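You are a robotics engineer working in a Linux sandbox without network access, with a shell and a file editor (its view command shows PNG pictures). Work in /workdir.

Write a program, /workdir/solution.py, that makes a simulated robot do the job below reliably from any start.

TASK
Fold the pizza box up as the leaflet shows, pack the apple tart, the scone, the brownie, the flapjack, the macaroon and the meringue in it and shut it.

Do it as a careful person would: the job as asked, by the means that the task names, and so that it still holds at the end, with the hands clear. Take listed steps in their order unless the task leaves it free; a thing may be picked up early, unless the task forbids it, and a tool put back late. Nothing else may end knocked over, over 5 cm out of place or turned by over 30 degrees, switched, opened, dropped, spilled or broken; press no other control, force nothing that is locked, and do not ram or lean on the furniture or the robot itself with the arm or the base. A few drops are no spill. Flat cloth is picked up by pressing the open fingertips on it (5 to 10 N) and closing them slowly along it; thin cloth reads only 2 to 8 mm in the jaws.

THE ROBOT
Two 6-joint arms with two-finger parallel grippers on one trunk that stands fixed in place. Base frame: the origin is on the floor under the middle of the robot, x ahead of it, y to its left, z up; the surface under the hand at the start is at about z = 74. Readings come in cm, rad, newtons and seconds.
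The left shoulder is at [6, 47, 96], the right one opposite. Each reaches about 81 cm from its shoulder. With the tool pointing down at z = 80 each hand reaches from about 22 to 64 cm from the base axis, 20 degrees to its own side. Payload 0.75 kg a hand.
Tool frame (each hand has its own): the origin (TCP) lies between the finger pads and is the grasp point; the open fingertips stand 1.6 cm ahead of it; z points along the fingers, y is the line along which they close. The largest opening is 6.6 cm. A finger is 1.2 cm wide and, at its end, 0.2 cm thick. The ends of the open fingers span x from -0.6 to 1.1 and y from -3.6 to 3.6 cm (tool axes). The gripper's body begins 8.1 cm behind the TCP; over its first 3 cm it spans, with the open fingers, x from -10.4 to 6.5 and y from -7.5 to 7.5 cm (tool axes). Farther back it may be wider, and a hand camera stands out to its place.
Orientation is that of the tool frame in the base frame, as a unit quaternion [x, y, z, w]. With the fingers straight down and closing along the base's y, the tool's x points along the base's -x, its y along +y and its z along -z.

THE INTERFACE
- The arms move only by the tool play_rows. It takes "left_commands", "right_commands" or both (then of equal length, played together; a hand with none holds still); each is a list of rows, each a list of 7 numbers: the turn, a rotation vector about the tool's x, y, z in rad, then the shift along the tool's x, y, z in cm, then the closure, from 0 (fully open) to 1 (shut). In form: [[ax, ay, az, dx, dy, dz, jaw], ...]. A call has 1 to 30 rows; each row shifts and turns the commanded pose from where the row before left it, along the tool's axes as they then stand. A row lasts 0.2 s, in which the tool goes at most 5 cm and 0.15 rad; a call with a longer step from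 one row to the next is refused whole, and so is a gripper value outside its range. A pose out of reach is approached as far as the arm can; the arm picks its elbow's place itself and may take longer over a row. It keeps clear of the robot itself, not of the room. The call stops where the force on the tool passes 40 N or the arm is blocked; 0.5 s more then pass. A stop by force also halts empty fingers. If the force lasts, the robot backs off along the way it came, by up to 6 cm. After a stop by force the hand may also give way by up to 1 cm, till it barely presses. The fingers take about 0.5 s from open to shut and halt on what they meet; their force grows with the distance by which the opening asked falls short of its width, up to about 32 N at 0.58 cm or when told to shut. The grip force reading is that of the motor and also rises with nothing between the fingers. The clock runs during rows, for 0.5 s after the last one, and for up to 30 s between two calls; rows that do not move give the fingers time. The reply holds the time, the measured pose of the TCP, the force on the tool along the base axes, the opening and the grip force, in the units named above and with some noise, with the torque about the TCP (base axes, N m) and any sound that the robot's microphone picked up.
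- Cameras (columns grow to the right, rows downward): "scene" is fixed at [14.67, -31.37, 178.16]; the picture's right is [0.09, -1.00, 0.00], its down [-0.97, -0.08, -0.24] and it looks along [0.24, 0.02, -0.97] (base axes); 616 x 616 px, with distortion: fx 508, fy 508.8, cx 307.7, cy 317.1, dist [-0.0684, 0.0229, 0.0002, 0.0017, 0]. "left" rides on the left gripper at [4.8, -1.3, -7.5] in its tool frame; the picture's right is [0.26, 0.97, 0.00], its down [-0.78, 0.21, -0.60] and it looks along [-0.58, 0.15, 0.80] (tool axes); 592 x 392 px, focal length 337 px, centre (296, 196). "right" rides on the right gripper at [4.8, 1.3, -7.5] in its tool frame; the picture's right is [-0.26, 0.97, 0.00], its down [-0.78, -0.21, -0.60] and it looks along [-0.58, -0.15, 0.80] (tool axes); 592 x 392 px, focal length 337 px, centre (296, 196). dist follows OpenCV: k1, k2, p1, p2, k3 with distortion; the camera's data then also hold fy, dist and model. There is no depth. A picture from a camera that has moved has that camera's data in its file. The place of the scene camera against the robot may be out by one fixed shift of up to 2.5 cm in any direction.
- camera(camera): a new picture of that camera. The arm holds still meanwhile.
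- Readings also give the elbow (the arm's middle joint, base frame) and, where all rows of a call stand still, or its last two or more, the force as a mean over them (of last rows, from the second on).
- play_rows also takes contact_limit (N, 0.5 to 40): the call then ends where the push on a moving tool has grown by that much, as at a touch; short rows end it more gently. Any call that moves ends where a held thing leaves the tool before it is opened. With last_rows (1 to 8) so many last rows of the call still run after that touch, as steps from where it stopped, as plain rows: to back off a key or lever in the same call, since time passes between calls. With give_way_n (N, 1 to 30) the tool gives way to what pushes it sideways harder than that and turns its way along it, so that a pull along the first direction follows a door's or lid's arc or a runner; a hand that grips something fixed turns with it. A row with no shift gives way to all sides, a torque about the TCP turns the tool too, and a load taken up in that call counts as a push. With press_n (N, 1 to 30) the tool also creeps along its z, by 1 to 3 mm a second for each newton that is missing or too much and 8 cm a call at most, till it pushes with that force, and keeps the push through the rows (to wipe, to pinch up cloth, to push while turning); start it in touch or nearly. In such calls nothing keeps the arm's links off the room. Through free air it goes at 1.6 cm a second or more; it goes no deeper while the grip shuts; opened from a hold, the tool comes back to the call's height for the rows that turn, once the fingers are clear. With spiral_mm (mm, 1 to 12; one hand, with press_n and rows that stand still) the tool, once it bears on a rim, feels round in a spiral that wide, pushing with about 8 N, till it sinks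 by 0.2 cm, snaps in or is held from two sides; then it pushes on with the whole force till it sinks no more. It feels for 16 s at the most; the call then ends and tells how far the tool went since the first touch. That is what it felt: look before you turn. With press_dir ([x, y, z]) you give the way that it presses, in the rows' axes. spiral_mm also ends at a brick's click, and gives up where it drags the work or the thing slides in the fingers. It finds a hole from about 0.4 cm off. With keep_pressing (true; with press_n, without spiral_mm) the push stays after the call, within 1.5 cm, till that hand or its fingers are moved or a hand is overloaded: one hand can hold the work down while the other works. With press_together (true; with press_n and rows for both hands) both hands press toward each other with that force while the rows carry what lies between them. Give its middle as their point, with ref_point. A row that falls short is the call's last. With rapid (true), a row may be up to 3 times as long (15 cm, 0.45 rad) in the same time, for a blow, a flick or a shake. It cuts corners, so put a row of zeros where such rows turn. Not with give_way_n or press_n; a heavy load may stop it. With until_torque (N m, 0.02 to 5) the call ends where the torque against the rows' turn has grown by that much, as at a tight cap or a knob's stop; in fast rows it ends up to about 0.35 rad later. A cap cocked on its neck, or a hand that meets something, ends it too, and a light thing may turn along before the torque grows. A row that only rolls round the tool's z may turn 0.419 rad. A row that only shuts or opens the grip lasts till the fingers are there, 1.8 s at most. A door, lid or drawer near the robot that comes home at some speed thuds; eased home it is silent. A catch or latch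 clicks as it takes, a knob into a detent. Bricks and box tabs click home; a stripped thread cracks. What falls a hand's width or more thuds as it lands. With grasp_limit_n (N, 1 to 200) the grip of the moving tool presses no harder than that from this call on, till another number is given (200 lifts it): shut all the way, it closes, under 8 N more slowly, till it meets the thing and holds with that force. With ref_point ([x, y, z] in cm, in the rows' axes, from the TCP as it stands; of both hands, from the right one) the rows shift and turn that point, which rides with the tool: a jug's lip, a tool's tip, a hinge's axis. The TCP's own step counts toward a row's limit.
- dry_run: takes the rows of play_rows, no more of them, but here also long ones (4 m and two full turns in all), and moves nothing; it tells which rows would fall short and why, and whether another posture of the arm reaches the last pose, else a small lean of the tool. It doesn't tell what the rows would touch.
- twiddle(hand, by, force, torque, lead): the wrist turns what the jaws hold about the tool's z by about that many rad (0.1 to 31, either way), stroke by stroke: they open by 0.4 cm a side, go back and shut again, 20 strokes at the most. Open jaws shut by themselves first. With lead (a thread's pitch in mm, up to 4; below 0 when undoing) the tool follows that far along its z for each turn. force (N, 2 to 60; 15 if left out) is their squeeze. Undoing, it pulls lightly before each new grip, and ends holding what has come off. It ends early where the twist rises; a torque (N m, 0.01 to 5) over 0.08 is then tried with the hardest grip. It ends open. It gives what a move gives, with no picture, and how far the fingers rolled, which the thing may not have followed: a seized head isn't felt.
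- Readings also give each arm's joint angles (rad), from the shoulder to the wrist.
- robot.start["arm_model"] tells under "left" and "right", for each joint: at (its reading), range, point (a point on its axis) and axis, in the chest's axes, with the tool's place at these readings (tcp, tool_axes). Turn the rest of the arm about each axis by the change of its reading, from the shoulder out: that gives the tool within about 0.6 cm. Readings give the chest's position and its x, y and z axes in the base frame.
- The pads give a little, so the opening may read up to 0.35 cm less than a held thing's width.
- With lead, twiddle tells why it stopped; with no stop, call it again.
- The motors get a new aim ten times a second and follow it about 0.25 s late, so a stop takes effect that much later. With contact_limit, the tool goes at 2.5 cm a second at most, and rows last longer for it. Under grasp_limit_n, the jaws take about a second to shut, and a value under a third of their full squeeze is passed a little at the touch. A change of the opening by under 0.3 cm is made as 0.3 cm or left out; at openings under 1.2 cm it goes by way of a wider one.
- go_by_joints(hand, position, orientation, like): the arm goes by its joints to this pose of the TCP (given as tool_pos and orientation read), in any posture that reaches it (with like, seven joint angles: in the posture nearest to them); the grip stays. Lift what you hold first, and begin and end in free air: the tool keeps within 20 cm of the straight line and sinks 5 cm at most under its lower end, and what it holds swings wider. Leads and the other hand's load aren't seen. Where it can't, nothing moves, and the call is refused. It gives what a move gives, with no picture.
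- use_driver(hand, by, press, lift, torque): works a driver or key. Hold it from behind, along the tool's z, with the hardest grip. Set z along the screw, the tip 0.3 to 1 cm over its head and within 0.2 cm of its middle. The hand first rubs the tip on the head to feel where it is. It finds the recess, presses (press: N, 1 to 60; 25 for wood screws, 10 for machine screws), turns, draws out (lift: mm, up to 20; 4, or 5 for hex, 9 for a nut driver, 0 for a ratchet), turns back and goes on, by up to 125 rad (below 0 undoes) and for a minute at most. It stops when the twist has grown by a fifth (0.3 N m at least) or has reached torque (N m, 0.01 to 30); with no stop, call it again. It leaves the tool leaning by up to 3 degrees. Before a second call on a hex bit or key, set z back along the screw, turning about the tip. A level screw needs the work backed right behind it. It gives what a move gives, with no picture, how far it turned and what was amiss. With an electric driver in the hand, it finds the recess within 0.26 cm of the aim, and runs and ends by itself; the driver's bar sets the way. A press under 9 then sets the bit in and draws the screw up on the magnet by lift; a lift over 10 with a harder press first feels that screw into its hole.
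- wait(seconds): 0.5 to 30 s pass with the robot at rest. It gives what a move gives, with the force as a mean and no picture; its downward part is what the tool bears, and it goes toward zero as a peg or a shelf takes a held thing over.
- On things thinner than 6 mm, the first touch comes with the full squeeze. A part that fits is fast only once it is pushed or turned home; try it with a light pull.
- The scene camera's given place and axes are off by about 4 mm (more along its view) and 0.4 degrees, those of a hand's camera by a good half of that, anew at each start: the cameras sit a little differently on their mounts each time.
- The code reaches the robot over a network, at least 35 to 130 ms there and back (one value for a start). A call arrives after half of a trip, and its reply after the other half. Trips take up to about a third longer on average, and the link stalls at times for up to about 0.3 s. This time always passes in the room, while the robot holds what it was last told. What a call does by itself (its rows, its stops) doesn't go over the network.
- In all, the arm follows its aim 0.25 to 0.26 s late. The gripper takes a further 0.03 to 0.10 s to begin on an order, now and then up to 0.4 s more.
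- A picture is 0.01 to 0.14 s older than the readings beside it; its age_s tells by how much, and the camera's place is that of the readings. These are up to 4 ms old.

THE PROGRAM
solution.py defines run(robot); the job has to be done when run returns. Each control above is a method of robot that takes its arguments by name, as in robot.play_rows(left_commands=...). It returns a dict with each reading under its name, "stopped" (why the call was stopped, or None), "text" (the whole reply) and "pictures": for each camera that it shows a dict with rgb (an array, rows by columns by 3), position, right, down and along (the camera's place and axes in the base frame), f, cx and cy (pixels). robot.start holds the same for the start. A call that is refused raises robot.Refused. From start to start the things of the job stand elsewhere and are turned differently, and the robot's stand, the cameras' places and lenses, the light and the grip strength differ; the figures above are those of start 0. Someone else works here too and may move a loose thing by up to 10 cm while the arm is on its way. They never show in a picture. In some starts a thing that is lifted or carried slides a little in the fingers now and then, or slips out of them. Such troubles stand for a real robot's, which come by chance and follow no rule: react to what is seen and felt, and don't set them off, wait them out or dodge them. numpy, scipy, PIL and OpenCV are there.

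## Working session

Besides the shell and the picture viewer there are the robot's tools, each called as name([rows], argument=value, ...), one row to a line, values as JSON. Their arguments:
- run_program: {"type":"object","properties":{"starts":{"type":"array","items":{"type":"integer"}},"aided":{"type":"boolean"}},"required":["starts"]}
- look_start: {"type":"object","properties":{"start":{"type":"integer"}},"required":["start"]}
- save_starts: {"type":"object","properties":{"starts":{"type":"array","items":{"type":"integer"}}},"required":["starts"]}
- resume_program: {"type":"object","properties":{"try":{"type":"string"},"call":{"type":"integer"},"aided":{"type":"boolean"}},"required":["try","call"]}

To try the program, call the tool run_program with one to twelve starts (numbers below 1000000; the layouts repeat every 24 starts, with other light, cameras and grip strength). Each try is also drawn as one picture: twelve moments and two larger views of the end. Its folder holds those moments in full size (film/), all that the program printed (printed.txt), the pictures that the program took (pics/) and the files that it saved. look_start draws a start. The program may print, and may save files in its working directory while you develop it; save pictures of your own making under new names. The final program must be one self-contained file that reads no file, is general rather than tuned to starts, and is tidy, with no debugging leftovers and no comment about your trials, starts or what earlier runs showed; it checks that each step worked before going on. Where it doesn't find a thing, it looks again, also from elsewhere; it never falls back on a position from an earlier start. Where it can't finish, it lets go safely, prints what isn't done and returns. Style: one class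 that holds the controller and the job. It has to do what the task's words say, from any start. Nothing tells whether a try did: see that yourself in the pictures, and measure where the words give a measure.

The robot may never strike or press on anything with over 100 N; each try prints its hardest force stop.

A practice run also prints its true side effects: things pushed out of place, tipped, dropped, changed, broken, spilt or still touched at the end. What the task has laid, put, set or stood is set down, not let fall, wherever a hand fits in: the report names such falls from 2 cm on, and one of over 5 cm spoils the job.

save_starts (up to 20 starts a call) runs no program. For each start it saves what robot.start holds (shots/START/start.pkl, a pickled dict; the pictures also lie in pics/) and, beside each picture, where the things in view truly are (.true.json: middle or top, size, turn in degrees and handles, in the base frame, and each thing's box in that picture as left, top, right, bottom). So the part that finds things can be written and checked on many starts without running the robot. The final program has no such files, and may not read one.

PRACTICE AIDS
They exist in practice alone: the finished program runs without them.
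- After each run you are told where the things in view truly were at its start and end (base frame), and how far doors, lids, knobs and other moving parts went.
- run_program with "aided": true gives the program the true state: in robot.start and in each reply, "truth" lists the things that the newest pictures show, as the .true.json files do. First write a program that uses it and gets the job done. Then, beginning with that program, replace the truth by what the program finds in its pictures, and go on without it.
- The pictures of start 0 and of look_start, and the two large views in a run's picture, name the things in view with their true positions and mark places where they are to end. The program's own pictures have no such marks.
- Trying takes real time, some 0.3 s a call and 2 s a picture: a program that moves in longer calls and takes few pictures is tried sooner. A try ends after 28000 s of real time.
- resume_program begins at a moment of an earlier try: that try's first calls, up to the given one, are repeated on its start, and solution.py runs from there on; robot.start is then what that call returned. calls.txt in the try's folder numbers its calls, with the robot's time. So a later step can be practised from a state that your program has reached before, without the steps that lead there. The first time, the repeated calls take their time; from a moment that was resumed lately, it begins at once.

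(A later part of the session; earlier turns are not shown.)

```bash
cd /workdir; cat src/d_fold.py
```

```text
    # ---------------------------------------------------------------- moves that fold card

    def crease(self, name):
        """A point of a panel's crease on the table, the way out along the flat panel, and the panel's width."""
        (x, y), out, width = PANELS[name].crease, PANELS[name].out, PANELS[name].width
        self.origin = vec(x, y, 0)
        return self.at(x, y), turn(UP, self.yaw + out) @ X, width

    def stance(self, hinge, out, least, most, leans=(0, 8, -8, 16, -16, 24, -24)):
        """The hand's axes across a crease that keep the joints off their limits while it rolls from least to most.

        Also tells which finger is the outer one, how far the tip's corner hangs down and how far the roll can go."""
        axis, best = np.cross(out, UP), None
        for lean, outer in itertools.product(leans, (1, -1)):
            axes = np.column_stack([np.cross(UP, outer * out), outer * out, -UP]) @ turn(Y, lean)
            q, worst, reached = None, 0.25, least
            for roll in np.linspace(least, most, 16):
                rolled = turn(axis, roll) @ axes
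                q = self.posture(hinge + 2 * rolled[:, 1] * outer - 0.5 * rolled[:, 2], rolled, near=q)
                if joint_margin(q) < 0.1:
                    break
                worst, reached = min(worst, joint_margin(q), abs(q[4]) - 0.08), roll
            score = reached / 50 + worst - abs(lean) * 1e-3
            if best is None or score > best[0]:
                best = score, axes, outer, max(0.6 * axes[2, 0], -1.1 * axes[2, 0]), reached
        return best[1:]

    def finger_aim(self, tip, axes, finger, opening, push=0.0, closing=None):
        """The waypoint that puts one fingertip (or with 0 their middle) at tip."""
        return aim(tip - axes @ vec(0, finger * opening / 2, TIP), axes, opening if closing is None else closing, push)

    def persist(self, *waypoints, hand="right", **options):
        """A loaded move that goes on where it is cut short only because the card has shifted in the jaws."""
        for _ in range(4):
            if self.move(*waypoints, hand=hand, loaded=True, **options):
                return True
            if "left the tool" not in (self.reading["stopped"] or ""):
                break
            place, axes = self.pose(hand)
            gaps = [np.linalg.norm(w[0] - place) + 5 * np.linalg.norm(rotvec(axes.T @ w[1])) for w in waypoints]
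            waypoints = waypoints[int(np.argmin(gaps)):]
        return False

    def pivot(self, out, finger, push, roll=0.0, opening=None, closing=None, slide=0.0, gain=0.7, rate=2.5, **options):
        """Rolls the hand and changes its opening about a fingertip that presses with the given push.

        With closing the jaws are told to close without the hand making up for it."""
        bias, now, tip = self.feel(), self.opening(), self.fingertip(finger)
        _, axes, felt = self.goal["right"]
        to = now if opening is None else opening
        count, way = math.ceil(max(abs(roll) / rate, abs(to - now) / 0.4, 1)), []
        for part in np.arange(1, count + 1) / count:
            goal = self.finger_aim(tip + out * slide * part, turn(np.cross(out, UP), roll * part) @ axes, finger,
                                   now + (to - now) * part, felt + (push - felt) * gain * min(1, 2 * part))
            way.append(aim(*goal[:2], closing if opening is None else goal[2], goal[3]))
        return self.move(*way, way[-1], way[-1], loaded=True, bias=bias, swing=8, **options)

    def overloaded(self):
        return "force" in (self.reading["stopped"] or "")

    def bearing(self, out):
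        """Where the table's push on the fingertips acts: from -0.5 at the inner tip to 0.5 at the outer one."""
        force, moment = self.force(), np.array(self.reading["right_moment"])
        return (100 * moment @ np.cross(out, UP) - TIP * force @ out) / max(force[2], 5.0) / self.opening()

    def held_angle(self, hinge, out, width, outer):
        """The angle at which the outer finger holds a panel: by its edge or, once it leans past the finger, by its face."""
        tip, across = self.fingertip(outer) - hinge - UP * CARD / 2, outer * self.pose()[1][:, 1]
        if tip @ across < 0:
            return math.degrees(math.atan2(tip[2], tip @ out)) - 1.5
        return math.degrees(math.atan2(across[2], across @ out) + math.acos(min((tip @ across + 0.33) / width, 1)))

    def prise(self, name, angle, to=100, width=None):
        """Raises a flat or low panel: one fingertip pins the card behind the crease, the other lifts the panel's edge."""
        hinge, out, own_width = self.crease(name)
        axes, outer, heel, most = self.stance(hinge, out, -8, 48)
        width = width or own_width
        reach = width * cosd(angle)
        wide, axes = min(OPEN, reach + 1.9), turn(np.cross(out, UP), -7) @ axes

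        def grasp(rolled):
            stage = 2 * angle + 1.25 * rolled
            down, squeeze = np.interp(stage, (16, 40, 70), (28, 21, 16)), np.interp(stage, (14, 24, 36, 56), (19, 15, 10, 6))
            return -down * UP - min(0.42 * down, 0.65 * squeeze * cosd(rolled)) * out, float(squeeze)

        tip = hinge + out * (reach + min(0.8, (OPEN - reach) / 2))
        above = self.finger_aim(tip + UP * (heel + 0.8), axes, outer, wide)
        self.travel(above[0] + UP * (1 + width * sind(angle)), axes, opening=wide, floor=self.headroom())
        self.settle(*above[:2])
        self.shift(-0.7 * UP, step=0.5)
        (push, pinch), rolled = grasp(0), -2
        self.pivot(out, outer, -8 * UP, gain=1)
        light = push * (0.35, 0.35, 0.85)
        self.pivot(out, outer, light, gain=0.85, roll=1.5)
        for _ in range(14):
            self.tell(f'level {math.degrees(math.asin(outer*self.pose()[1][2,1])):.1f} b {self.bearing(out):.2f}')
            level = self.bearing(out) < 0.25 and self.force()[2] > 8
            if level or self.overloaded() or abs((self.fingertip(outer) - tip) @ out) > 1.5:
                break
            self.pivot(out, outer, light, roll=0.7 + angle / 50)
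        for force, limit in ((light, 7), (push, pinch)):
            if level and not self.overloaded():
                self.pivot(out, -outer, force, closing=min(reach - 0.3, self.opening() - 0.8), grasp_limit_n=limit)
        self.tell(f'pinch b {self.bearing(out):.2f}')
        hinge = hinge + out * ((self.fingertip(outer) - hinge) @ out - reach + 0.12)
        while level and rolled < most - 1 and not self.overloaded() and (self.reading["right_gripper_force"] > 2.5 or angle > 15):
            missing = to - self.held_angle(hinge, out, width, outer)
            if missing < 2.5:
                break
            roll = min(np.interp(rolled + angle, (0, 8, 25), (1.5, 3, 6)), most - rolled, max(missing / 1.5, 2))
            rolled += roll
            push, pinch = grasp(rolled)
            self.pivot(out, -outer, push, roll=roll, closing=self.opening() - np.clip(0.07 * missing, 0.35, 0.8), grasp_limit_n=pinch)
            self.tell(f'rolled {rolled:.0f} held {self.held_angle(hinge, out, width, outer):.0f}')
        self.pivot(out, -outer, -8 * UP, closing=min(OPEN, self.opening() + 0.8))
        self.pivot(out, -outer, -8 * UP, roll=min(0, 6 - rolled), opening=OPEN, rate=7, grasp_limit_n=200)
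        self.shift(0.4 * out + UP * (2.5 + width * sind(angle + 20)), step=1.5)
        self.tell('off')

    def pin(self, hinge, out, inset, stance, over):
        """Comes down astride a crease and presses the inner fingertip on the card that far behind it."""
        axes, outer, heel, _ = stance
        tip = hinge - inset * out + UP * (CARD + heel)
        above = self.finger_aim(tip + UP * (over + 0.8), axes, -outer, OPEN)
        self.travel(above[0] + UP, axes, opening=OPEN, floor=self.headroom())
        self.settle(*above[:2])
        self.move(self.finger_aim(tip + 0.4 * UP, axes, -outer, OPEN), self.finger_aim(tip, axes, -outer, OPEN, 5), step=0.8)
        self.pivot(out, -outer, -18 * UP - 3 * out, gain=0.9)

    def fold_over(self, name, angle, to, lean=45, width=None, rise=0.0):
        """Folds a half-raised panel by closing the jaws on it, with one fingertip pinning the card behind its crease.

        rise is how high over that crease the panel's own begins."""
        hinge, out, own_width = self.crease(name)
        stance = _, outer, _, lean = self.stance(hinge, out, -3, lean)
        width = width or own_width
        inset = min(OPEN - 0.75 - max(width * cosd(angle), 0) - rise / 2, width + 0.3 - 1.5 * rise)

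        def gap(fold, roll):
            if fold < 90 + roll:
                return width * cosd(fold - roll) + CARD / 2 * sind(fold - roll) + (rise - CARD / 2) * sind(roll) + inset * cosd(roll)
            return (inset * sind(fold) + CARD / 2 * (1 + cosd(fold)) - rise * cosd(fold)) / sind(fold - roll)

        def farthest(fold):
            return min(fold, lean + math.degrees(math.acos(max((0.3 - inset * cosd(lean)) / width, -1))))

        roomy = inset > 0.7 * width
        to = farthest(to if roomy else min(to, 130))
        self.pin(hinge, out, inset, stance, rise + width * sind(angle))
        self.tell(f'down inset {inset:.1f} to {to:.0f} lean {lean:.0f}')
        push, upright = -22 * UP - 2 * out, min(to, 90 + lean)
        for third in (1, 2, 3):
            self.pivot(out, -outer, push, roll=lean / 3, rate=5, grasp_limit_n=20,
                       opening=min(OPEN, gap(angle + (upright - angle) * third / 3, lean * third / 3)))
        if to > upright:
            self.pivot(out, -outer, push, opening=gap(to, lean))
        for _ in range(2 * roomy):
            inset, held = (hinge - self.fingertip(-outer)) @ out, self.held_angle(hinge + rise * UP, out, width, outer)
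            self.tell(f'fold {to:.0f} held {held:.0f}')
            if gap(held, lean) - gap(farthest(to), lean) > 0.12 and not self.overloaded():
                self.pivot(out, -outer, push, opening=self.opening() + gap(farthest(to), lean) - gap(held, lean))
        self.pause(1.5)
        self.tell('folded')
        self.pivot(out, -outer, push / 2, roll=-lean / 2, opening=min(OPEN, inset + 2.2), rate=7, grasp_limit_n=200)
        self.pivot(out, -outer, push / 3, roll=-lean / 2, opening=OPEN, rate=7)
        self.shift(UP * (width + 1.5), step=1.5)
        self.tell('off')

    def slide_box(self, name, x, y, yaw):
        """Takes a standing side by its faces and slides the box to a place, turning it only once it is well on its way."""
        hinge, out, width = self.crease(name)
        along, wide = (1.0, 3.2) if self.packed else (4.0, 4.2)
        hinge, lean = hinge + turn(UP, self.yaw) @ Y * along, self.angles[name] - 90
        rolled = turn(np.cross(out, UP), lean)
        axes = rolled @ self.stance(hinge, out, lean, 0)[0]
        above, astride = (self.finger_aim(hinge + rolled @ UP * radius, axes, 0, wide) for radius in (width + 1, width - 2.1))
        self.travel(*above[:2], opening=wide, floor=self.headroom())
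        if self.move(astride, step=1.5, contact_limit=20):
            self.tell('astride')
            self.grip(0, grasp_limit_n=200)
        self.tell('gripped')
        place, change, goal, way = astride[0], wrap(yaw - self.yaw), vec(x, y, TABLE), []
        for shifted, turned in ((0.3, 0), (0.6, 0.15), (0.85, 0.45), (1, 0.75), (1, 1)):
            spun = turn(UP, change * turned)
            way.append(aim(self.centre + (goal - self.centre) * shifted + spun @ (place - self.centre), spun @ axes, 0))
        if 0.1 < self.opening() < 0.6:
            self.persist(*way, step=1.0, swing=2.5)
        self.tell('carried')
        now, now_axes = self.pose()
        spun = turn(UP, heading(now_axes[:, 1]) - heading(axes[:, 1]))
        self.centre = vec(*(now + spun @ (self.centre - place))[:2], TABLE)
        self.yaw += heading(spun[:, 0])
        self.move(*[aim(now, now_axes, 2.4)] * 2, aim(now + 5 * UP, now_axes), loaded=True, step=1.5)

    def swing_ear(self, name, to):
        """Takes an ear by its faces and swings it in about its upright crease, pressing the box down so that it stays."""
        side, end = (1 if "right" in name else -1), (1 if "back" in name else -1)
        self.origin = vec(9.65 * side, 9.82 * end, 0)
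        box, lean, angle = turn(UP, self.yaw), min(self.angles[PANELS[name].parent], 90), self.angles[name]
        up = box @ vec(side * cosd(lean), 0, sind(lean))
        hinge, along = self.at(*PANELS[name].crease, CARD / 2), box @ Y * end

        def holding(fold, opening, finger, height=2.9, force=0.0):
            reach = turn(up, fold * side * end) @ along
            axes = np.column_stack([finger * reach, np.cross(-up, finger * reach), -up])
            return self.finger_aim(hinge + reach * (4.2 - 0.25 * finger) + up * height, axes, 0, opening, force)

        def margin(finger):
            middle = self.posture(*holding((angle + to) / 2, 0, finger)[:2])
            return min(joint_margin(self.posture(*holding(fold, 0, finger)[:2], near=middle)) for fold in folds)

        folds, rest, height = np.linspace(angle, to, 24), 0.65 * (to - 14), 2.9
        finger = max((1, -1), key=margin)
        self.travel(*holding(angle, 3, finger, 6)[:2], opening=3, floor=self.headroom())
        self.move(holding(angle, 3, finger), step=1.5)
        self.tell('astride')
        self.grip(0, grasp_limit_n=200)
        self.tell('gripped')
        for chunk in ([angle], *np.array_split(folds[1:], 5), [to] * 8, *np.array_split(np.linspace(to, rest, 11)[1:], 2)):
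            self.persist(*(holding(fold, 0, finger, height, 9) for fold in chunk))
            height = float(np.clip(height + 0.025 * (self.force()[2] - 9), 2.3, 3.0))
            self.tell(f'ear {chunk[-1]:.0f} {height:.2f}')
        self.move(holding(rest, 2.5, finger, height, 5), *[holding(rest, 2.5, finger)] * 2, holding(rest, 2.5, finger, 6.5),
                  loaded=True, step=1.5)
        self.tell('off')

    def crease_wall_top(self, pinch):
        """Creases the narrow wall top: with the front wall pinned, the outer fingertip drags the standing inner wall up."""
        hinge, out, _ = self.crease("wall top")
        stance = _, outer, _, _ = self.stance(hinge, out, -8, 16)
        slope = self.angles["wall top"] + self.angles["inner wall"]
        inset = min(OPEN - 1.0 - PANELS["inner wall"].width * cosd(slope), 1.8)
        self.pin(hinge, out, inset, stance, 0.7 + PANELS["inner wall"].width * sind(slope))
        self.tell(f'down inset {inset:.1f}')
        self.pivot(out, -outer, -20 * UP - 4 * out, roll=-1, opening=inset + 2.4, grasp_limit_n=12)
        self.pivot(out, -outer, -20 * UP - 4 * out, roll=-3, opening=inset + 1.0)
        push, first = -29 * (UP + 0.27 * out), None
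        for squeeze, most in ((pinch, 13), (pinch + 2, 8)):
            self.pivot(out, -outer, push, gain=0.9)
            self.pivot(out, -outer, push, closing=self.opening() - 0.8, grasp_limit_n=15)
            first, rolled = first or self.opening(), 0
            self.tell('pinched')
            while rolled < most and first - self.opening() < 0.5 and not self.overloaded():
                rolled += 2.2
                self.pivot(out, -outer, push, roll=2.2, closing=self.opening() - 0.8, grasp_limit_n=squeeze)
                self.tell(f'lift {rolled:.0f}')
            if most < 13 or first - self.opening() > 0.5 or self.overloaded() or (hinge - self.fingertip(-outer)) @ out < inset - 0.7:
                break
            for _ in range(2):
                self.pivot(out, -outer, -22 * UP - 2 * out, roll=-rolled / 2, opening=inset + 1.5, grasp_limit_n=20)
            self.pivot(out, -outer, push, opening=inset + 1.0)
        self.pivot(out, -outer, -8 * UP, roll=4 - rolled, opening=4.5, grasp_limit_n=200)
        self.shift(7 * UP, step=1.5)
        self.tell('off')

    def roll_in(self):
        """Drags the front wall upright by the foot of the inner wall, rolls that down over the ears and pushes its tabs home.

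        The box slides along under the hand: only the friction that the fingertip's push gives it holds the wall up.
        The hand leans along the wall, so that its body can bear on the wall top while the jaws hold the tabs over their slots."""
        hinge, out, _ = self.crease("front wall")
        axes, outer, heel, _ = self.stance(hinge - 3 * out, out, -27, 8, leans=(31,))
        hinge, wall, clicks = hinge + 6.5 * unit(axes[:, 0] * (1, 1, 0)), self.angles["front wall"], self.clicks

        def leading(inward, height, opening=4.8, roll=27, push=0.0):
            return self.finger_aim(hinge - inward * out + UP * (height + heel), turn(np.cross(out, UP), -roll) @ axes, -outer, opening, push)

        inward, height = 2.75 - 5 * cosd(wall), 3.0 + 5 * sind(wall)
        above = leading(inward - 1.2, height + 1.8)
        self.travel(above[0] + UP, above[1], opening=4.8, floor=self.headroom())
        self.settle(*above[:2])
        self.move(leading(inward, height), step=0.5, grasp_limit_n=25)
        self.tell('on')
        for point in ROLL_IN:
            for _ in range(4):
                self.persist(leading(*point), step=0.4)
                self.tell(f'lever {point}')
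                jammed = self.overloaded() or self.force()[2] > 6 + point[-1]
                if not jammed:
                    break
                self.move(aim(self.pose()[0] + 0.35 * UP, self.pose()[1]), loaded=True)     # a dragged ear springs back
                self.tell('relieve')
            if jammed and self.fingertip(-outer)[2] > TABLE + heel + point[1] + 1.1:
                break
        else:
            for _ in range(3):
                self.grip(0, grasp_limit_n=25)
                self.tell('pinch')
                self.pivot(out, 0, -2 * UP, roll=-8, closing=0)         # lifts the tabs where they drag on the base
                self.tell('rocked')
                if self.opening() < 1.05:
                    break
                self.pivot(out, 0, -2 * UP, roll=8, closing=0, grasp_limit_n=4)
            for force, roll in ((10, 7), (18, 0), (25, 0), (30, 0), (30, 0), (30, -3), (30, 3)):
                if self.clicks < clicks + 2 and self.fingertip(0)[2] > TABLE + heel + 0.4 and not self.overloaded():
                    self.pivot(out, 0, -force * UP, roll=roll, closing=0, gain=0.9, grasp_limit_n=8)
                    self.tell(f'bear {force}')
        self.centre = self.centre - out * max((hinge - self.fingertip(outer)) @ out, 0)
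        self.pivot(out, 0, -5 * UP, closing=OPEN, gain=1, grasp_limit_n=200)
        self.tell('open')
        self.shift(6 * UP)
        self.tell('off')

    def seat_front(self):
        """Presses on the wall top with both fingertips till the tabs are home in their slots."""
        hinge, out, _ = self.crease("front wall")
        axes, _, heel, _ = self.stance(hinge, np.cross(UP, out), -3, 3)
        top = hinge - 0.4 * out + UP * (5.5 + heel) - 0.25 * axes[:, 0]
        above = self.finger_aim(top + UP, axes, 0, OPEN)
        self.travel(*above[:2], opening=OPEN, floor=self.headroom())
        self.settle(*above[:2])
        self.move(self.finger_aim(top, axes, 0, OPEN, 4), step=0.4)
        for force in (10, 18, 26, 31, 31):
            if not self.overloaded():
                self.pivot(out, 0, -force * UP, gain=0.9)
                self.tell(f'press {force}')
        self.pivot(out, 0, -3 * UP, gain=1)
        self.shift(4 * UP)
        self.tell('off')

    # ---------------------------------------------------------------- the steps of the leaflet

    def look_along(self, name, free=(), standing=False):
        """Looks along a crease, with the hand turned as it works there; at a standing panel a little from inside."""
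        hinge, out, _ = self.crease(name)
        facing = heading(-self.stance(hinge, out, -8, 48)[0][:, 0]) - self.yaw
        self.look(*self.on_box(hinge if standing else hinge + 2 * out)[:2], facing, free, slant=turn(np.cross(out, UP), 16 * standing))

    def stand_up(self, name, least, fold, lean=45):
        """Creases a panel so far that it stays at an angle of least or more by itself."""
        self.look_along(name)
        for _ in range(10):
            angle = self.angles[name]
            if angle >= least:
                return
            if angle < 33:
                self.prise(name, max(angle, 0), to=min(fold, 105))
                self.look_along(name, {name: (0, 72)})
            else:
                self.fold_over(name, angle, fold, lean)
                fold, least = (fold + 3, least - 2) if angle > 0.8 * least else (fold, least)
                self.look_along(name, {name: (24, 108)}, standing=True)
        raise Unfinished(f"the {name} does not stay up")

    def move_box(self, side, x, y, yaw, within=2.0):
        """Slides the box to a place unless it is near it; tells whether it had to."""
        for attempt in range(5):
            if np.linalg.norm(self.centre[:2] - (x, y)) < within and abs(wrap(self.yaw - yaw)) < 2 + within:
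                return attempt > 0
            if not attempt:
                self.find_box()
            self.slide_box(side, x, y, yaw)
            self.look_along(side, {side: (72, 102)}, standing=True)
        raise Unfinished("the box could not be slid into reach")

    def fold_sides(self):
        first, second = SIDES if self.centre[0] > 43 else SIDES[::-1]
        self.stand_up(first, 90, 160)
        self.move_box(first, *WORK_PLACE)
        self.stand_up(second, 90, 160)

    def fold_ears(self, end, least, fold):
        for side in ("right", "left"):
            name = f"{side} {end} ear"
            x, y = PANELS[name].crease
            for attempt in range(5):
                self.move_box("right side", *WORK_PLACE, within=6)
                self.look(x, y, 180, {name: (45, 108) if attempt else (-54, 12), f"{side} side": (75, 99)})
                if self.angles[name] > least - 3 * attempt:
                    break
                self.swing_ear(name, fold + 3 * attempt)
            else:
                raise Unfinished(f"the {name} does not stay folded")

    def crease_front(self):
        """Creases the inner wall, the wall top and the front wall in turn."""
        self.look_along("front wall")
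        for attempt in range(7):
            if self.angles["inner wall"] > 39 - attempt:
                break
            self.prise("inner wall", max(self.angles["inner wall"], 0), to=88)
            self.look_along("front wall", {"inner wall": (0, 57)})
        else:
            raise Unfinished("the inner wall could not be raised")
        for attempt in range(11):
            wall, slope = self.angles["front wall"], self.angles["wall top"] + self.angles["inner wall"]
            if wall > 33:
                return
            if wall > 10 or (slope > 84 and attempt):
                self.prise("front wall", max(wall, 0), to=92, width=5.3)
                self.look_along("front wall", {"front wall": (0, 54), "inner wall": (12 if wall > 10 else -15, 60)})
                continue
            if slope > 64 and attempt:
                self.fold_over("wall top", slope, 146 + 6 * attempt, width=4.9, rise=WALL_TOP)
            else:
                self.crease_wall_top(min(18 + attempt, 22))
            self.angles["wall top"] = 48.0
            self.look_along("front wall", {"inner wall": (-39, 60)})
        raise Unfinished("the front wall could not be raised")

    def lock_front(self):
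        """Rolls the front wall and the inner wall over the ears and seats the tabs."""
        clicks, rolled, sprung = self.clicks, dict.fromkeys(FRONT, 90.0), dict(zip(FRONT, (50.0, 50.0, 44.0)))
        for _ in range(10):
            if self.angles["front wall"] < 80:
                if self.move_box("right side", *WORK_PLACE, within=7):
                    self.look_along("front wall")
                self.fold_over("front wall", self.angles["front wall"], 97, lean=30, width=5.1)
                self.angles.update(sprung)
                self.look_along("front wall", {"front wall": (39, 63)})
                clicks = self.clicks
                self.roll_in()
            elif self.clicks < clicks + 2:
                self.look_along("front wall")
                self.seat_front()
            else:
                self.angles.update({name: 90.0 for name in (*SIDES, "right front ear", "left front ear")})
                return
            self.find_box(guesses=(rolled, sprung))
            if self.angles["front wall"] < 80:
                self.look_along("front wall", {"front wall": (39, 63)})
        raise Unfinished("the front wall is not locked")

    def fold_box(self):
        """Does the leaflet's steps up to those that shut the box."""
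        self.fold_sides()
        self.fold_ears("front", 82, 156)
        self.crease_front()
        self.lock_front()
        self.fold_ears("back", 84, 158)
        for name, least, fold, lean in (("right wing", 90, 158, 45), ("left wing", 90, 158, 45), ("flap", 62, 124, 35)):
            self.move_box("right side", *WORK_PLACE, within=6)
            self.stand_up(name, least, fold, lean)
```

```bash
cd /workdir; cat src/f_lid.py src/run.py src/dev.py
```

```text
    # ---------------------------------------------------------------- shutting the box

    def on_lid(self, wall, slope, along, inward=0.0, x=0.0):
        """The point that far along the lid and inward from it, with the back wall and the lid at these angles to the table."""
        return self.at(*(vec(x, 10.16, CARD / 2) + turn(X, wall) @ Y * 5.07 + turn(X, slope) @ vec(0, along, inward)))

    def lid_axes(self, roll):
        """A hand's axes across the lid's creases, with its wrist leaning toward the box's front by roll."""
        return turn(UP, self.yaw) @ turn(X, 180 + roll)

    def hold_box(self):
        """The left hand takes the near side and presses it down."""
        place, axes, *_ = self.finger_aim(self.at(9.65, -4.3, 3.2), self.grasp_axes(self.yaw + 180, 45), 0, 2.3)
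        self.travel(place + 4 * UP, axes, "left", opening=2.3, floor=11)
        self.settle(place + 3 * UP, axes, "left")
        self.move(aim(place, axes), hand="left", step=1.0)
        self.tell('astride', 'left')
        self.grip(0, "left", grasp_limit_n=200)
        self.move(aim(*self.goal["left"][:2], 0, 5), hand="left", loaded=True)
        self.tell('held', 'left')

    def let_box_go(self):
        self.move(aim(*self.goal["left"][:2]), hand="left", loaded=True)
        self.grip(2.2, "left")
        self.shift(UP - 15 * self.pose("left")[1][:, 2], "left", step=1.5)

    def lift_lid(self):
        """Creases the back wall by lifting the lid by its flap, and leaves it half raised."""
        def holding(slope, lag=0.0, opening=0.0, radius=1.8, pull=0.0):
            axes = self.lid_axes(slope + self.angles["flap"] - 90 - lag)
            return self.finger_aim(self.on_lid(0.9 * slope, slope, 19.37, x=-2) - radius * axes[:, 2], axes @ turn(Y, -24), 0, opening,
                                   turn(UP, self.yaw) @ turn(X, slope) @ Y * pull)

        start = self.angles["back wall"] + self.angles["lid"]
        self.travel(*holding(start, 0, 4, 5)[:2], opening=4, floor=self.headroom())
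        self.move(holding(start, 0, 4), step=1.5)
        self.tell('astride')
        self.grip(0, grasp_limit_n=200)
        self.tell('gripped')
        for chunk in np.array_split(np.linspace(start, 100, 31)[1:], 3):
            self.persist(*(holding(slope, np.interp(slope, (0, 20, 70, 100), (0, 8, 12, 24)), pull=np.interp(slope, (10, 30), (0, 1.5)))
                           for slope in chunk))
            self.tell(f'lift {chunk[-1]:.0f}')
        self.pause(2)
        self.persist(*(holding(slope, np.interp(slope, (55, 96), (-15, 20))) for slope in range(96, 44, -3)))
        self.tell('back')
        self.move(*[holding(45, 0, 3)] * 2, holding(45, 0, 3, 7), loaded=True, step=1.5)
        self.tell('off')
        self.angles["back wall"] = max(start, 30.0)

    def lower_lid(self):
        """Pushes the lid over from behind, and keeps it down with its flap just over the front wall."""
        def behind(slope, along=16.5, clear=0.0):
            return self.finger_aim(self.on_lid(min(np.interp(slope, (30, 110), (30, 90)), slope), slope, along, -0.35 - clear),
                                   self.lid_axes(-np.interp(slope, (30, 60, 110, 165), (50, 42, 30, 0))), 0, 0)

        start = min(self.angles["back wall"] + self.angles["lid"] - 6, 140)
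        place, axes, *_ = behind(start, 24, 2.5)
        self.travel(place + 8 * UP, axes, opening=0, floor=self.headroom() + 4)
        self.move(behind(start, 24, 2.5), behind(start, clear=2.5), step=1.5, grasp_limit_n=200)
        self.tell('behind')
        if self.closure["left"] == 1:
            self.move(*map(behind, np.linspace(start, 112, 22)), loaded=True)
            self.tell('push 112')
            self.let_box_go()
            start = 112
        self.move(*map(behind, np.linspace(start, 152, 9)), loaded=True, step=1.0)
        self.tell('push 152')
        self.move(self.finger_aim(self.on_lid(90, 153, 10, -0.3), self.lid_axes(-35), 0, 0), loaded=True, step=1.0)
        self.tell('slid')

    def tuck_flap(self):
        """The left hand's fingers bend the flap under the lid and bring both down, while the right hand backs the box."""
        def astride(slope, ahead, clear=0.0):
            axes = self.lid_axes(slope - 141)
            return self.finger_aim(self.on_lid(90, slope, 16.7 + ahead, 1.07) - clear * axes[:, 2], axes, 0, 3.9)

        def backing(behind, height):
            return self.finger_aim(self.at(0, 10.16 + behind, height), self.lid_axes(-35), 0, 0)

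        self.travel(*astride(152, 11, 1)[:2], "left", opening=3.9, floor=17)
        self.settle(*astride(152, 4.6, 2.5)[:2], "left")
        self.move(astride(152, 2.6, 1), astride(158, 2.4), hand="left", step=1.0)
        self.tell('block', 'left')
        self.move(backing(3, 8.2), backing(1.5, 4), step=2)
        self.settle(*backing(0.3, 4)[:2])
        self.tell('backstop')
        for slope, ahead in ((158, 1.2), (159, 0.5), (160, 0), (164, 0), (167, 0), (170, 0), (172.5, 0)):
            self.move(astride(slope, ahead), hand="left", loaded=True, step=0.6)
            self.tell(f'tuck {slope}', 'left')
        upper = self.fingertip(-1, "left")
        self.move(*(self.finger_aim(upper, self.lid_axes(roll), -1, opening) for roll, opening in ((24, 4.4), (18, 5.0))),
                  hand="left", loaded=True, step=0.6)
        self.tell('rolled', 'left')
        self.shift(self.lid_axes(18) @ vec(0, 0.8, -3.5), "left", step=0.6)
        self.tell('withdrawn', 'left')
        self.move(backing(2.5, 11), step=1.5)
        self.park("left")

    def press_lid(self):
        def pressing(height, push=0.0):
            return self.finger_aim(self.at(0, -7, height), self.lid_axes(-20), 0, 0, push)

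        self.travel(*pressing(11)[:2], opening=0, floor=12)
        self.move(pressing(8), step=1.0)
        self.move(pressing(5.4), pressing(5.1, 5), loaded=True, step=0.5)
        self.tell('pressed')
        self.move(pressing(12), loaded=True, step=1.0)
        self.tell('off')

    def shut_box(self):
        """Folds the back wall up and the lid down, with the wings and the flap inside."""
        self.look_along("right side", standing=True)
        self.move_box("right side", *LID_PLACE, within=1.5)
        self.look(0, 8, 180)
        self.park("right")
        self.calibrate("left", 5, ((0, 0), (8, -6), (0, -8), (8, 6), (-6, -6)), self.sight_box)
        self.park("left")
        for _ in range(7):
            slope = self.angles["back wall"] + self.angles["lid"]
            if slope > 174:
                return
            if slope < 100 and self.closure["left"] < 1:
                self.hold_box()
            if slope < 20:
                self.lift_lid()
                self.look(0, 22, 180, {"back wall": (3, 54), "flap": (45, 96)}, height=24)
                continue
            if slope < 165:
                self.lower_lid()
                self.tuck_flap()
            self.press_lid()
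            self.find_box(guesses=[{"back wall": min(slope / 2, 89.0), "lid": slope - min(slope / 2, 89.0), "flap": 85.0}
                                   for slope in range(120, 181, 15)])
            self.look(0, -3, 180, {"lid": (self.angles["lid"] - 15, self.angles["lid"] + 12)}, height=26)
        raise Unfinished("the lid does not stay shut")

    # ---------------------------------------------------------------- the job

    def run(self):
        steps = {"finding the blank": self.take_bearings, "folding the box": self.fold_box,
                 "packing the pastries": self.pack, "shutting the box": self.shut_box}
        for number, step in enumerate(steps.values()):
            try:
                step()
            except (Unfinished, self.robot.Refused) as trouble:
                print(f"Not done: {', '.join([*steps][number:])}: {trouble}.")
                break
        else:
            print("The box is folded, packed and shut.")
        for hand in HANDS:
            try:
                self.put_down(hand)
                self.park(hand)
            except (Unfinished, self.robot.Refused) as trouble:
                print(f"The {hand} hand is not clear of the work: {trouble}.")


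def run(robot):
    PizzaBoxJob(robot).run()


# ======================================================= development harness
import pickle, base64, time, re
np.set_printoptions(precision=2, suppress=True, linewidth=220)
LOG=open('log.txt','w')
def log(*a):
    print(*a,file=LOG); LOG.flush()
class Spy:
    def __init__(s, robot, n):
        s.r=robot; s.start=robot.start; s.Refused=robot.Refused; s.n=n; s.truth={}; s.fresh=[]; s.note(robot.start)
    def note(s, r):
        if r.get('truth'):
            s.fresh=[t['name'] for t in r['truth']]
            for t in r['truth']: s.truth[t['name']]=t
        return r
    def __getattr__(s, k):
        def f(**kw):
            r=getattr(s.r,k)(**kw); s.n+=1
            if r.get('stopped'): log(f'  [{s.n}] STOP', r['stopped'].replace('stopped in ','').replace(' (right hand)','')[:70])
            for l in r['text'].split('\n'):
                if 'out of reach' in l or 'sound' in l or 'hear' in l or 'click' in l or 'thud' in l: log(f'  [{s.n}] !!', l[:200])
            return s.note(r)
        return f
SHORT={'right side':'Rs','left side':'Ls','front wall':'Fw','wall top':'Wt','inner wall':'Iw','right front ear':'Rfe','left front ear':'Lfe','right back ear':'Rbe','left back ear':'Lbe','back wall':'Bw','lid':'Lid','right wing':'Rw','left wing':'Lw','flap':'Fl'}
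def own(k): return k[10:].replace('lid ','')
class Dev(PizzaBoxJob):
    gauge=None; cheat=True; nlook=0; origin=np.zeros(3)
    def raw_box(s):
        T=s.robot.truth; b=T['pizza box']; c=vec(*b['centre'][:2],TABLE); yaw=b['yaw']
        P={'right side':(9.65,0),'left side':(-9.65,0),'front wall':(0,-10.17),'back wall':(0,10.16)}
        pr=[(vec(*P[k],0),vec(*T['pizza box '+k]['pivot'][:2],TABLE)) for k in P if 'pizza box '+k in s.robot.fresh]+[(vec(0,0,0),c)]
        if len(pr)>2:
            a=np.array([p[0] for p in pr]); w=np.array([p[1] for p in pr]); a0,w0=a.mean(0),w.mean(0); a=a-a0; w=w-w0
            yaw=math.degrees(math.atan2((a[:,0]*w[:,1]-a[:,1]*w[:,0]).sum(),(a[:,:2]*w[:,:2]).sum())); c=w0-turn(UP,yaw)@a0
        return c,yaw
    def to_mine(s,p):
        if s.gauge is None: return p
        return s.gauge[0]+turn(UP,s.gauge[2])@(p-s.gauge[1])
    def true_box(s):
        c,yaw=s.raw_box(); return s.to_mine(c),yaw+(s.gauge[2] if s.gauge else 0)
    def set_gauge(s):
        if s.robot.truth:
            c,yaw=s.raw_box(); s.gauge=(s.centre.copy(),c,wrap(s.yaw-yaw)); log('gauge',s.centre-c,round(s.gauge[2],2))
    def true_angles(s):
        T=s.robot.truth; a={own(k):t['now'] for k,t in T.items() if 'now' in t and own(k) in SHORT}
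        if 'pizza box lid' in s.robot.fresh and 'pizza box back wall' not in s.robot.fresh:
            c,yaw=s.raw_box(); p=turn(UP,-yaw)@(vec(*T['pizza box lid']['pivot'])-c); a['back wall']=math.degrees(math.atan2(p[2]-0.15,p[1]-10.16))
        return a
    def fresh(s): return {own(k) for k in s.robot.fresh}|({'back wall'} if 'pizza box lid' in s.robot.fresh else set())
    def keep(s,view,**kw):
        s.nlook+=1
        img=cv2.imencode('.jpg',np.clip(np.nan_to_num(np.exp(view.colours)-6+.5),0,255).astype(np.uint8),[cv2.IMWRITE_JPEG_QUALITY,97,cv2.IMWRITE_JPEG_SAMPLING_FACTOR,cv2.IMWRITE_JPEG_SAMPLING_FACTOR_444])[1]
        rec=dict(img=img,cam=tuple(view[1:]),before=(s.centre.copy(),s.yaw,dict(s.angles)),n=s.robot.n,**kw)
        if s.robot.truth: rec.update(box=s.true_box(),angles=s.true_angles(),fresh=s.fresh(),things={k:{**t,'centre':s.to_mine(vec(*t['centre']))} for k,t in s.robot.truth.items() if not k.startswith('pizza') and 'centre' in t})
        with open('looks.pkl','ab') as f: pickle.dump(rec,f)
    def accept(s,view,fit,focus,free,missed):
        s.keep(view,focus=focus,free=dict(free),fit=(fit.pose,fit.angles,fit.quality))
        ok=super().accept(view,fit,focus,free,missed); txt=''
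        if s.robot.truth:
            c,yaw=s.true_box(); A=s.true_angles(); loc=turn(UP,-s.yaw)@(focus-s.centre); err=(fit.pose[1]+fit.pose[0]@loc-c-turn(UP,yaw)@loc)[:2]; dy=wrap(heading(fit.pose[0][:,0])-yaw)
            txt=f"err {err} {dy:.1f} "+' '.join(f"{SHORT[k]}={fit.angles[k]:.0f}/{A.get(k,0):.0f}{'' if k in s.fresh() else '?'}" for k in free)
            s._bad=np.linalg.norm(err)>0.5 or abs(dy)>1.5 or not ok
        else: txt=f"box {fit.pose[1][0]:.1f},{fit.pose[1][1]:.1f},{heading(fit.pose[0][:,0])%360:.1f} "+' '.join(f"{SHORT[k]}={fit.angles[k]:.0f}" for k in free)
        log(f"{s.robot.n} LOOK{s.nlook} q {fit.quality:.2f} {txt}")
        s._looked=True; s._free=list(free)
        return ok or (s.cheat and bool(s.robot.truth))
    def located(s,view,fit,unknown,attempt):
        s.keep(view,kind='scene',unknown=list(unknown),fit=(fit.pose,fit.angles,fit.quality),attempt=attempt,elbows={h:s.reading[h+'_elbow'] for h in HANDS})
        ok=super().located(view,fit,unknown,attempt); txt=f"box {fit.pose[1][0]:.1f},{fit.pose[1][1]:.1f},{heading(fit.pose[0][:,0])%360:.1f}"
        if s.robot.truth: c,yaw=s.true_box(); txt=f"err {(fit.pose[1]-c)[:2]} {wrap(heading(fit.pose[0][:,0])-yaw):.1f}"
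        log(f"{s.robot.n} SCENE{s.nlook} a{attempt} q {fit.quality:.2f} n {len(fit.points)} {txt} Fw={fit.angles['front wall']:.0f} Lid={fit.angles['lid']+fit.angles['back wall']:.0f} {'' if ok else 'REJECTED'}")
        return ok
    def adopt(s,fit):
        super().adopt(fit)
        if s.cheat and s.robot.truth and getattr(s,'_looked',False):
            A=s.true_angles()
            for k in s._free:
                if k not in s.fresh(): continue
                v=A[k]+(A['wall top']-s.angles['wall top'] if k=='inner wall' else 0)
                if abs(s.angles[k]-v)>7: log('   CHEAT',k,round(s.angles[k]),'->',round(v)); s.angles[k]=v
            if s._bad: log('   CHEAT pose'); s.centre,s.yaw=s.true_box()
        s._looked=False
    def tell(s,tag='',hand='right'):
        p,R=s.pose(hand); o=s.opening(hand); txt=''
        c,yaw=s.true_box() if s.robot.truth else (s.centre,s.yaw); B=turn(UP,yaw)
        tips=[B.T@(p+R@vec(0,k*o/2,TIP)-c)-s.origin for k in (-1,1)]
        txt=f"{np.round(tips[0],1)}{np.round(tips[1],1)}"
        if s.robot.truth:
            b=s.robot.truth['pizza box']
            txt+=f" box {c[0]:.1f},{c[1]:.1f},{yaw%360:.1f}"+(f" z{b['centre'][2]} t{b['tilt']}" if b['tilt'] or b['centre'][2]>74.2 else '')+' '+' '.join(f"{SHORT[k]}={v:.0f}" for k,v in s.true_angles().items() if abs(v)>1.5 and k in s.fresh())
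        r=s.reading
        log(re.sub(' +',' ',f"{s.robot.n} {tag}: op {o:.2f}/{r[hand+'_gripper_force']:.0f} F{np.round(s.force(hand)).astype(int)} M{np.round(r[hand+'_moment'],1)} {txt}").replace('[ ','['))
    def true_spot(s,n): return s.to_mine(vec(*s.robot.truth[n]['centre'][:2],TABLE))
    def view(s,camera):
        v=super().view(camera); s._cam=camera; return v
    def spot_pastry(s,view,name,near,radius):
        p=super().spot_pastry(view,name,near,radius)
        if getattr(s,'_kept',None) is not view: s._kept=view; s.keep(view,kind='pastry',camera=s._cam,name=name,near=near,radius=radius)
        if radius==2.4 and s.robot.truth: log(f'   close {name} {s._cam} score {p.score:.2f} err {(p.spot-s.true_spot(name))[:2]} yaw {wrap(p.yaw-s.robot.truth[name]["yaw"],90):.0f}')
        return p
    def survey(s):
        super().survey(); T=s.robot.truth
        log(s.robot.n,'survey',' '.join(f"{n[:4]} {p.score:.2f}"+(f" {np.linalg.norm(p.spot-s.true_spot(n)):.1f}" if T else f"{p.spot[:2]}") for n,p in s.loose.items()),'| packed',' '.join(f"{n[:4]}{np.round(p[:2],1)}" for n,p in s.packed.items()))
    def carry(s,grasp,spot,jaw):
        r=super().carry(grasp,spot,jaw); n=s._name
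        if s.robot.truth: t=s.robot.truth[n]; log(f"   carried {r} off {(s.true_spot(n)-spot)[:2]} z {t['foot_top_z'][0]} tilt {t['tilt']}")
        return r
    def pick(s,name,grasp):
        s._name=name; log('-- pick',name,s.loose[name].spot[:2],grasp.hand,f'cost {grasp.cost:.0f} jaw {grasp.jaw:.0f} tilt {grasp.tilt} t={s.reading["time"]:.0f}'); return super().pick(name,grasp)
    def calibrate(s,hand,*a):
        super().calibrate(hand,*a); log('errors',hand,np.round(s.errors[hand]/ARM_DOUBT,1))
    def take_bearings(s):
        super().take_bearings(); s.set_gauge()
    def mark(s,name):
        s.pause(0.5)
        st={k:v for k,v in s.__dict__.items() if k not in ('robot','reading') and not k.startswith('_')}
        st['mount']={h:tuple(m[1:]) for h,m in s.mount.items()}; st['loose']={n:tuple(p[1:]) for n,p in s.loose.items()}
        pickle.dump((s.robot.n,st,s.robot.truth),open(f'mark_{name}.pkl','wb')); log(f'== mark {name} at call {s.robot.n}, t={s.reading["time"]}')
def traced(name):
    f=getattr(PizzaBoxJob,name)
    def g(s,*a,**k):
        log('--',name,*[round(x,1) if isinstance(x,float) else x for x in a if not isinstance(x,np.ndarray)],f"t={s.reading['time']:.0f}"); return f(s,*a,**k)
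    setattr(Dev,name,g)
for _n in ('prise','fold_over','slide_box','swing_ear','crease_wall_top','roll_in','seat_front','hold_box','lift_lid','lower_lid','tuck_flap','press_lid'): traced(_n)
def marked(name):
    f=getattr(PizzaBoxJob,name)
    def g(s,*a,**k):
        r=f(s,*a,**k); s.mark(name+''.join('_'+x for x in a[:1])); return r
    setattr(Dev,name,g)
for _n in ('fold_sides','fold_ears','crease_front','lock_front'): marked(_n)
def make(robot):
    if not STATE: return Dev(Spy(robot,0))
    n,st,truth=pickle.loads(base64.b64decode(STATE)); spy=Spy(robot,n); spy.truth={**truth,**spy.truth}
    d=Dev.__new__(Dev); d.robot=spy; d.reading=robot.start; d.__dict__.update(st); d.mount={h:View(None,*m) for h,m in st['mount'].items()}; d.loose={n:Pastry(KINDS[n],*p) for n,p in st.get('loose',{}).items()}; d.packed=st.get('packed',{}); d.scene_pose=st.get('scene_pose',{}); return d
def steps(d,*names):
    import traceback
    try:
        for n in names: getattr(d,n)(); d.mark(n)
        log('ALL DONE')
    except Unfinished as e: log('UNFINISHED',e); print(e)
    except Exception: log('CRASH',traceback.format_exc()); print(traceback.format_exc()[-600:])
    for h in HANDS: d.put_down(h); d.park(h)
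    d.keep(d.view('scene'),kind='scene'); log('time',d.reading['time'])
```

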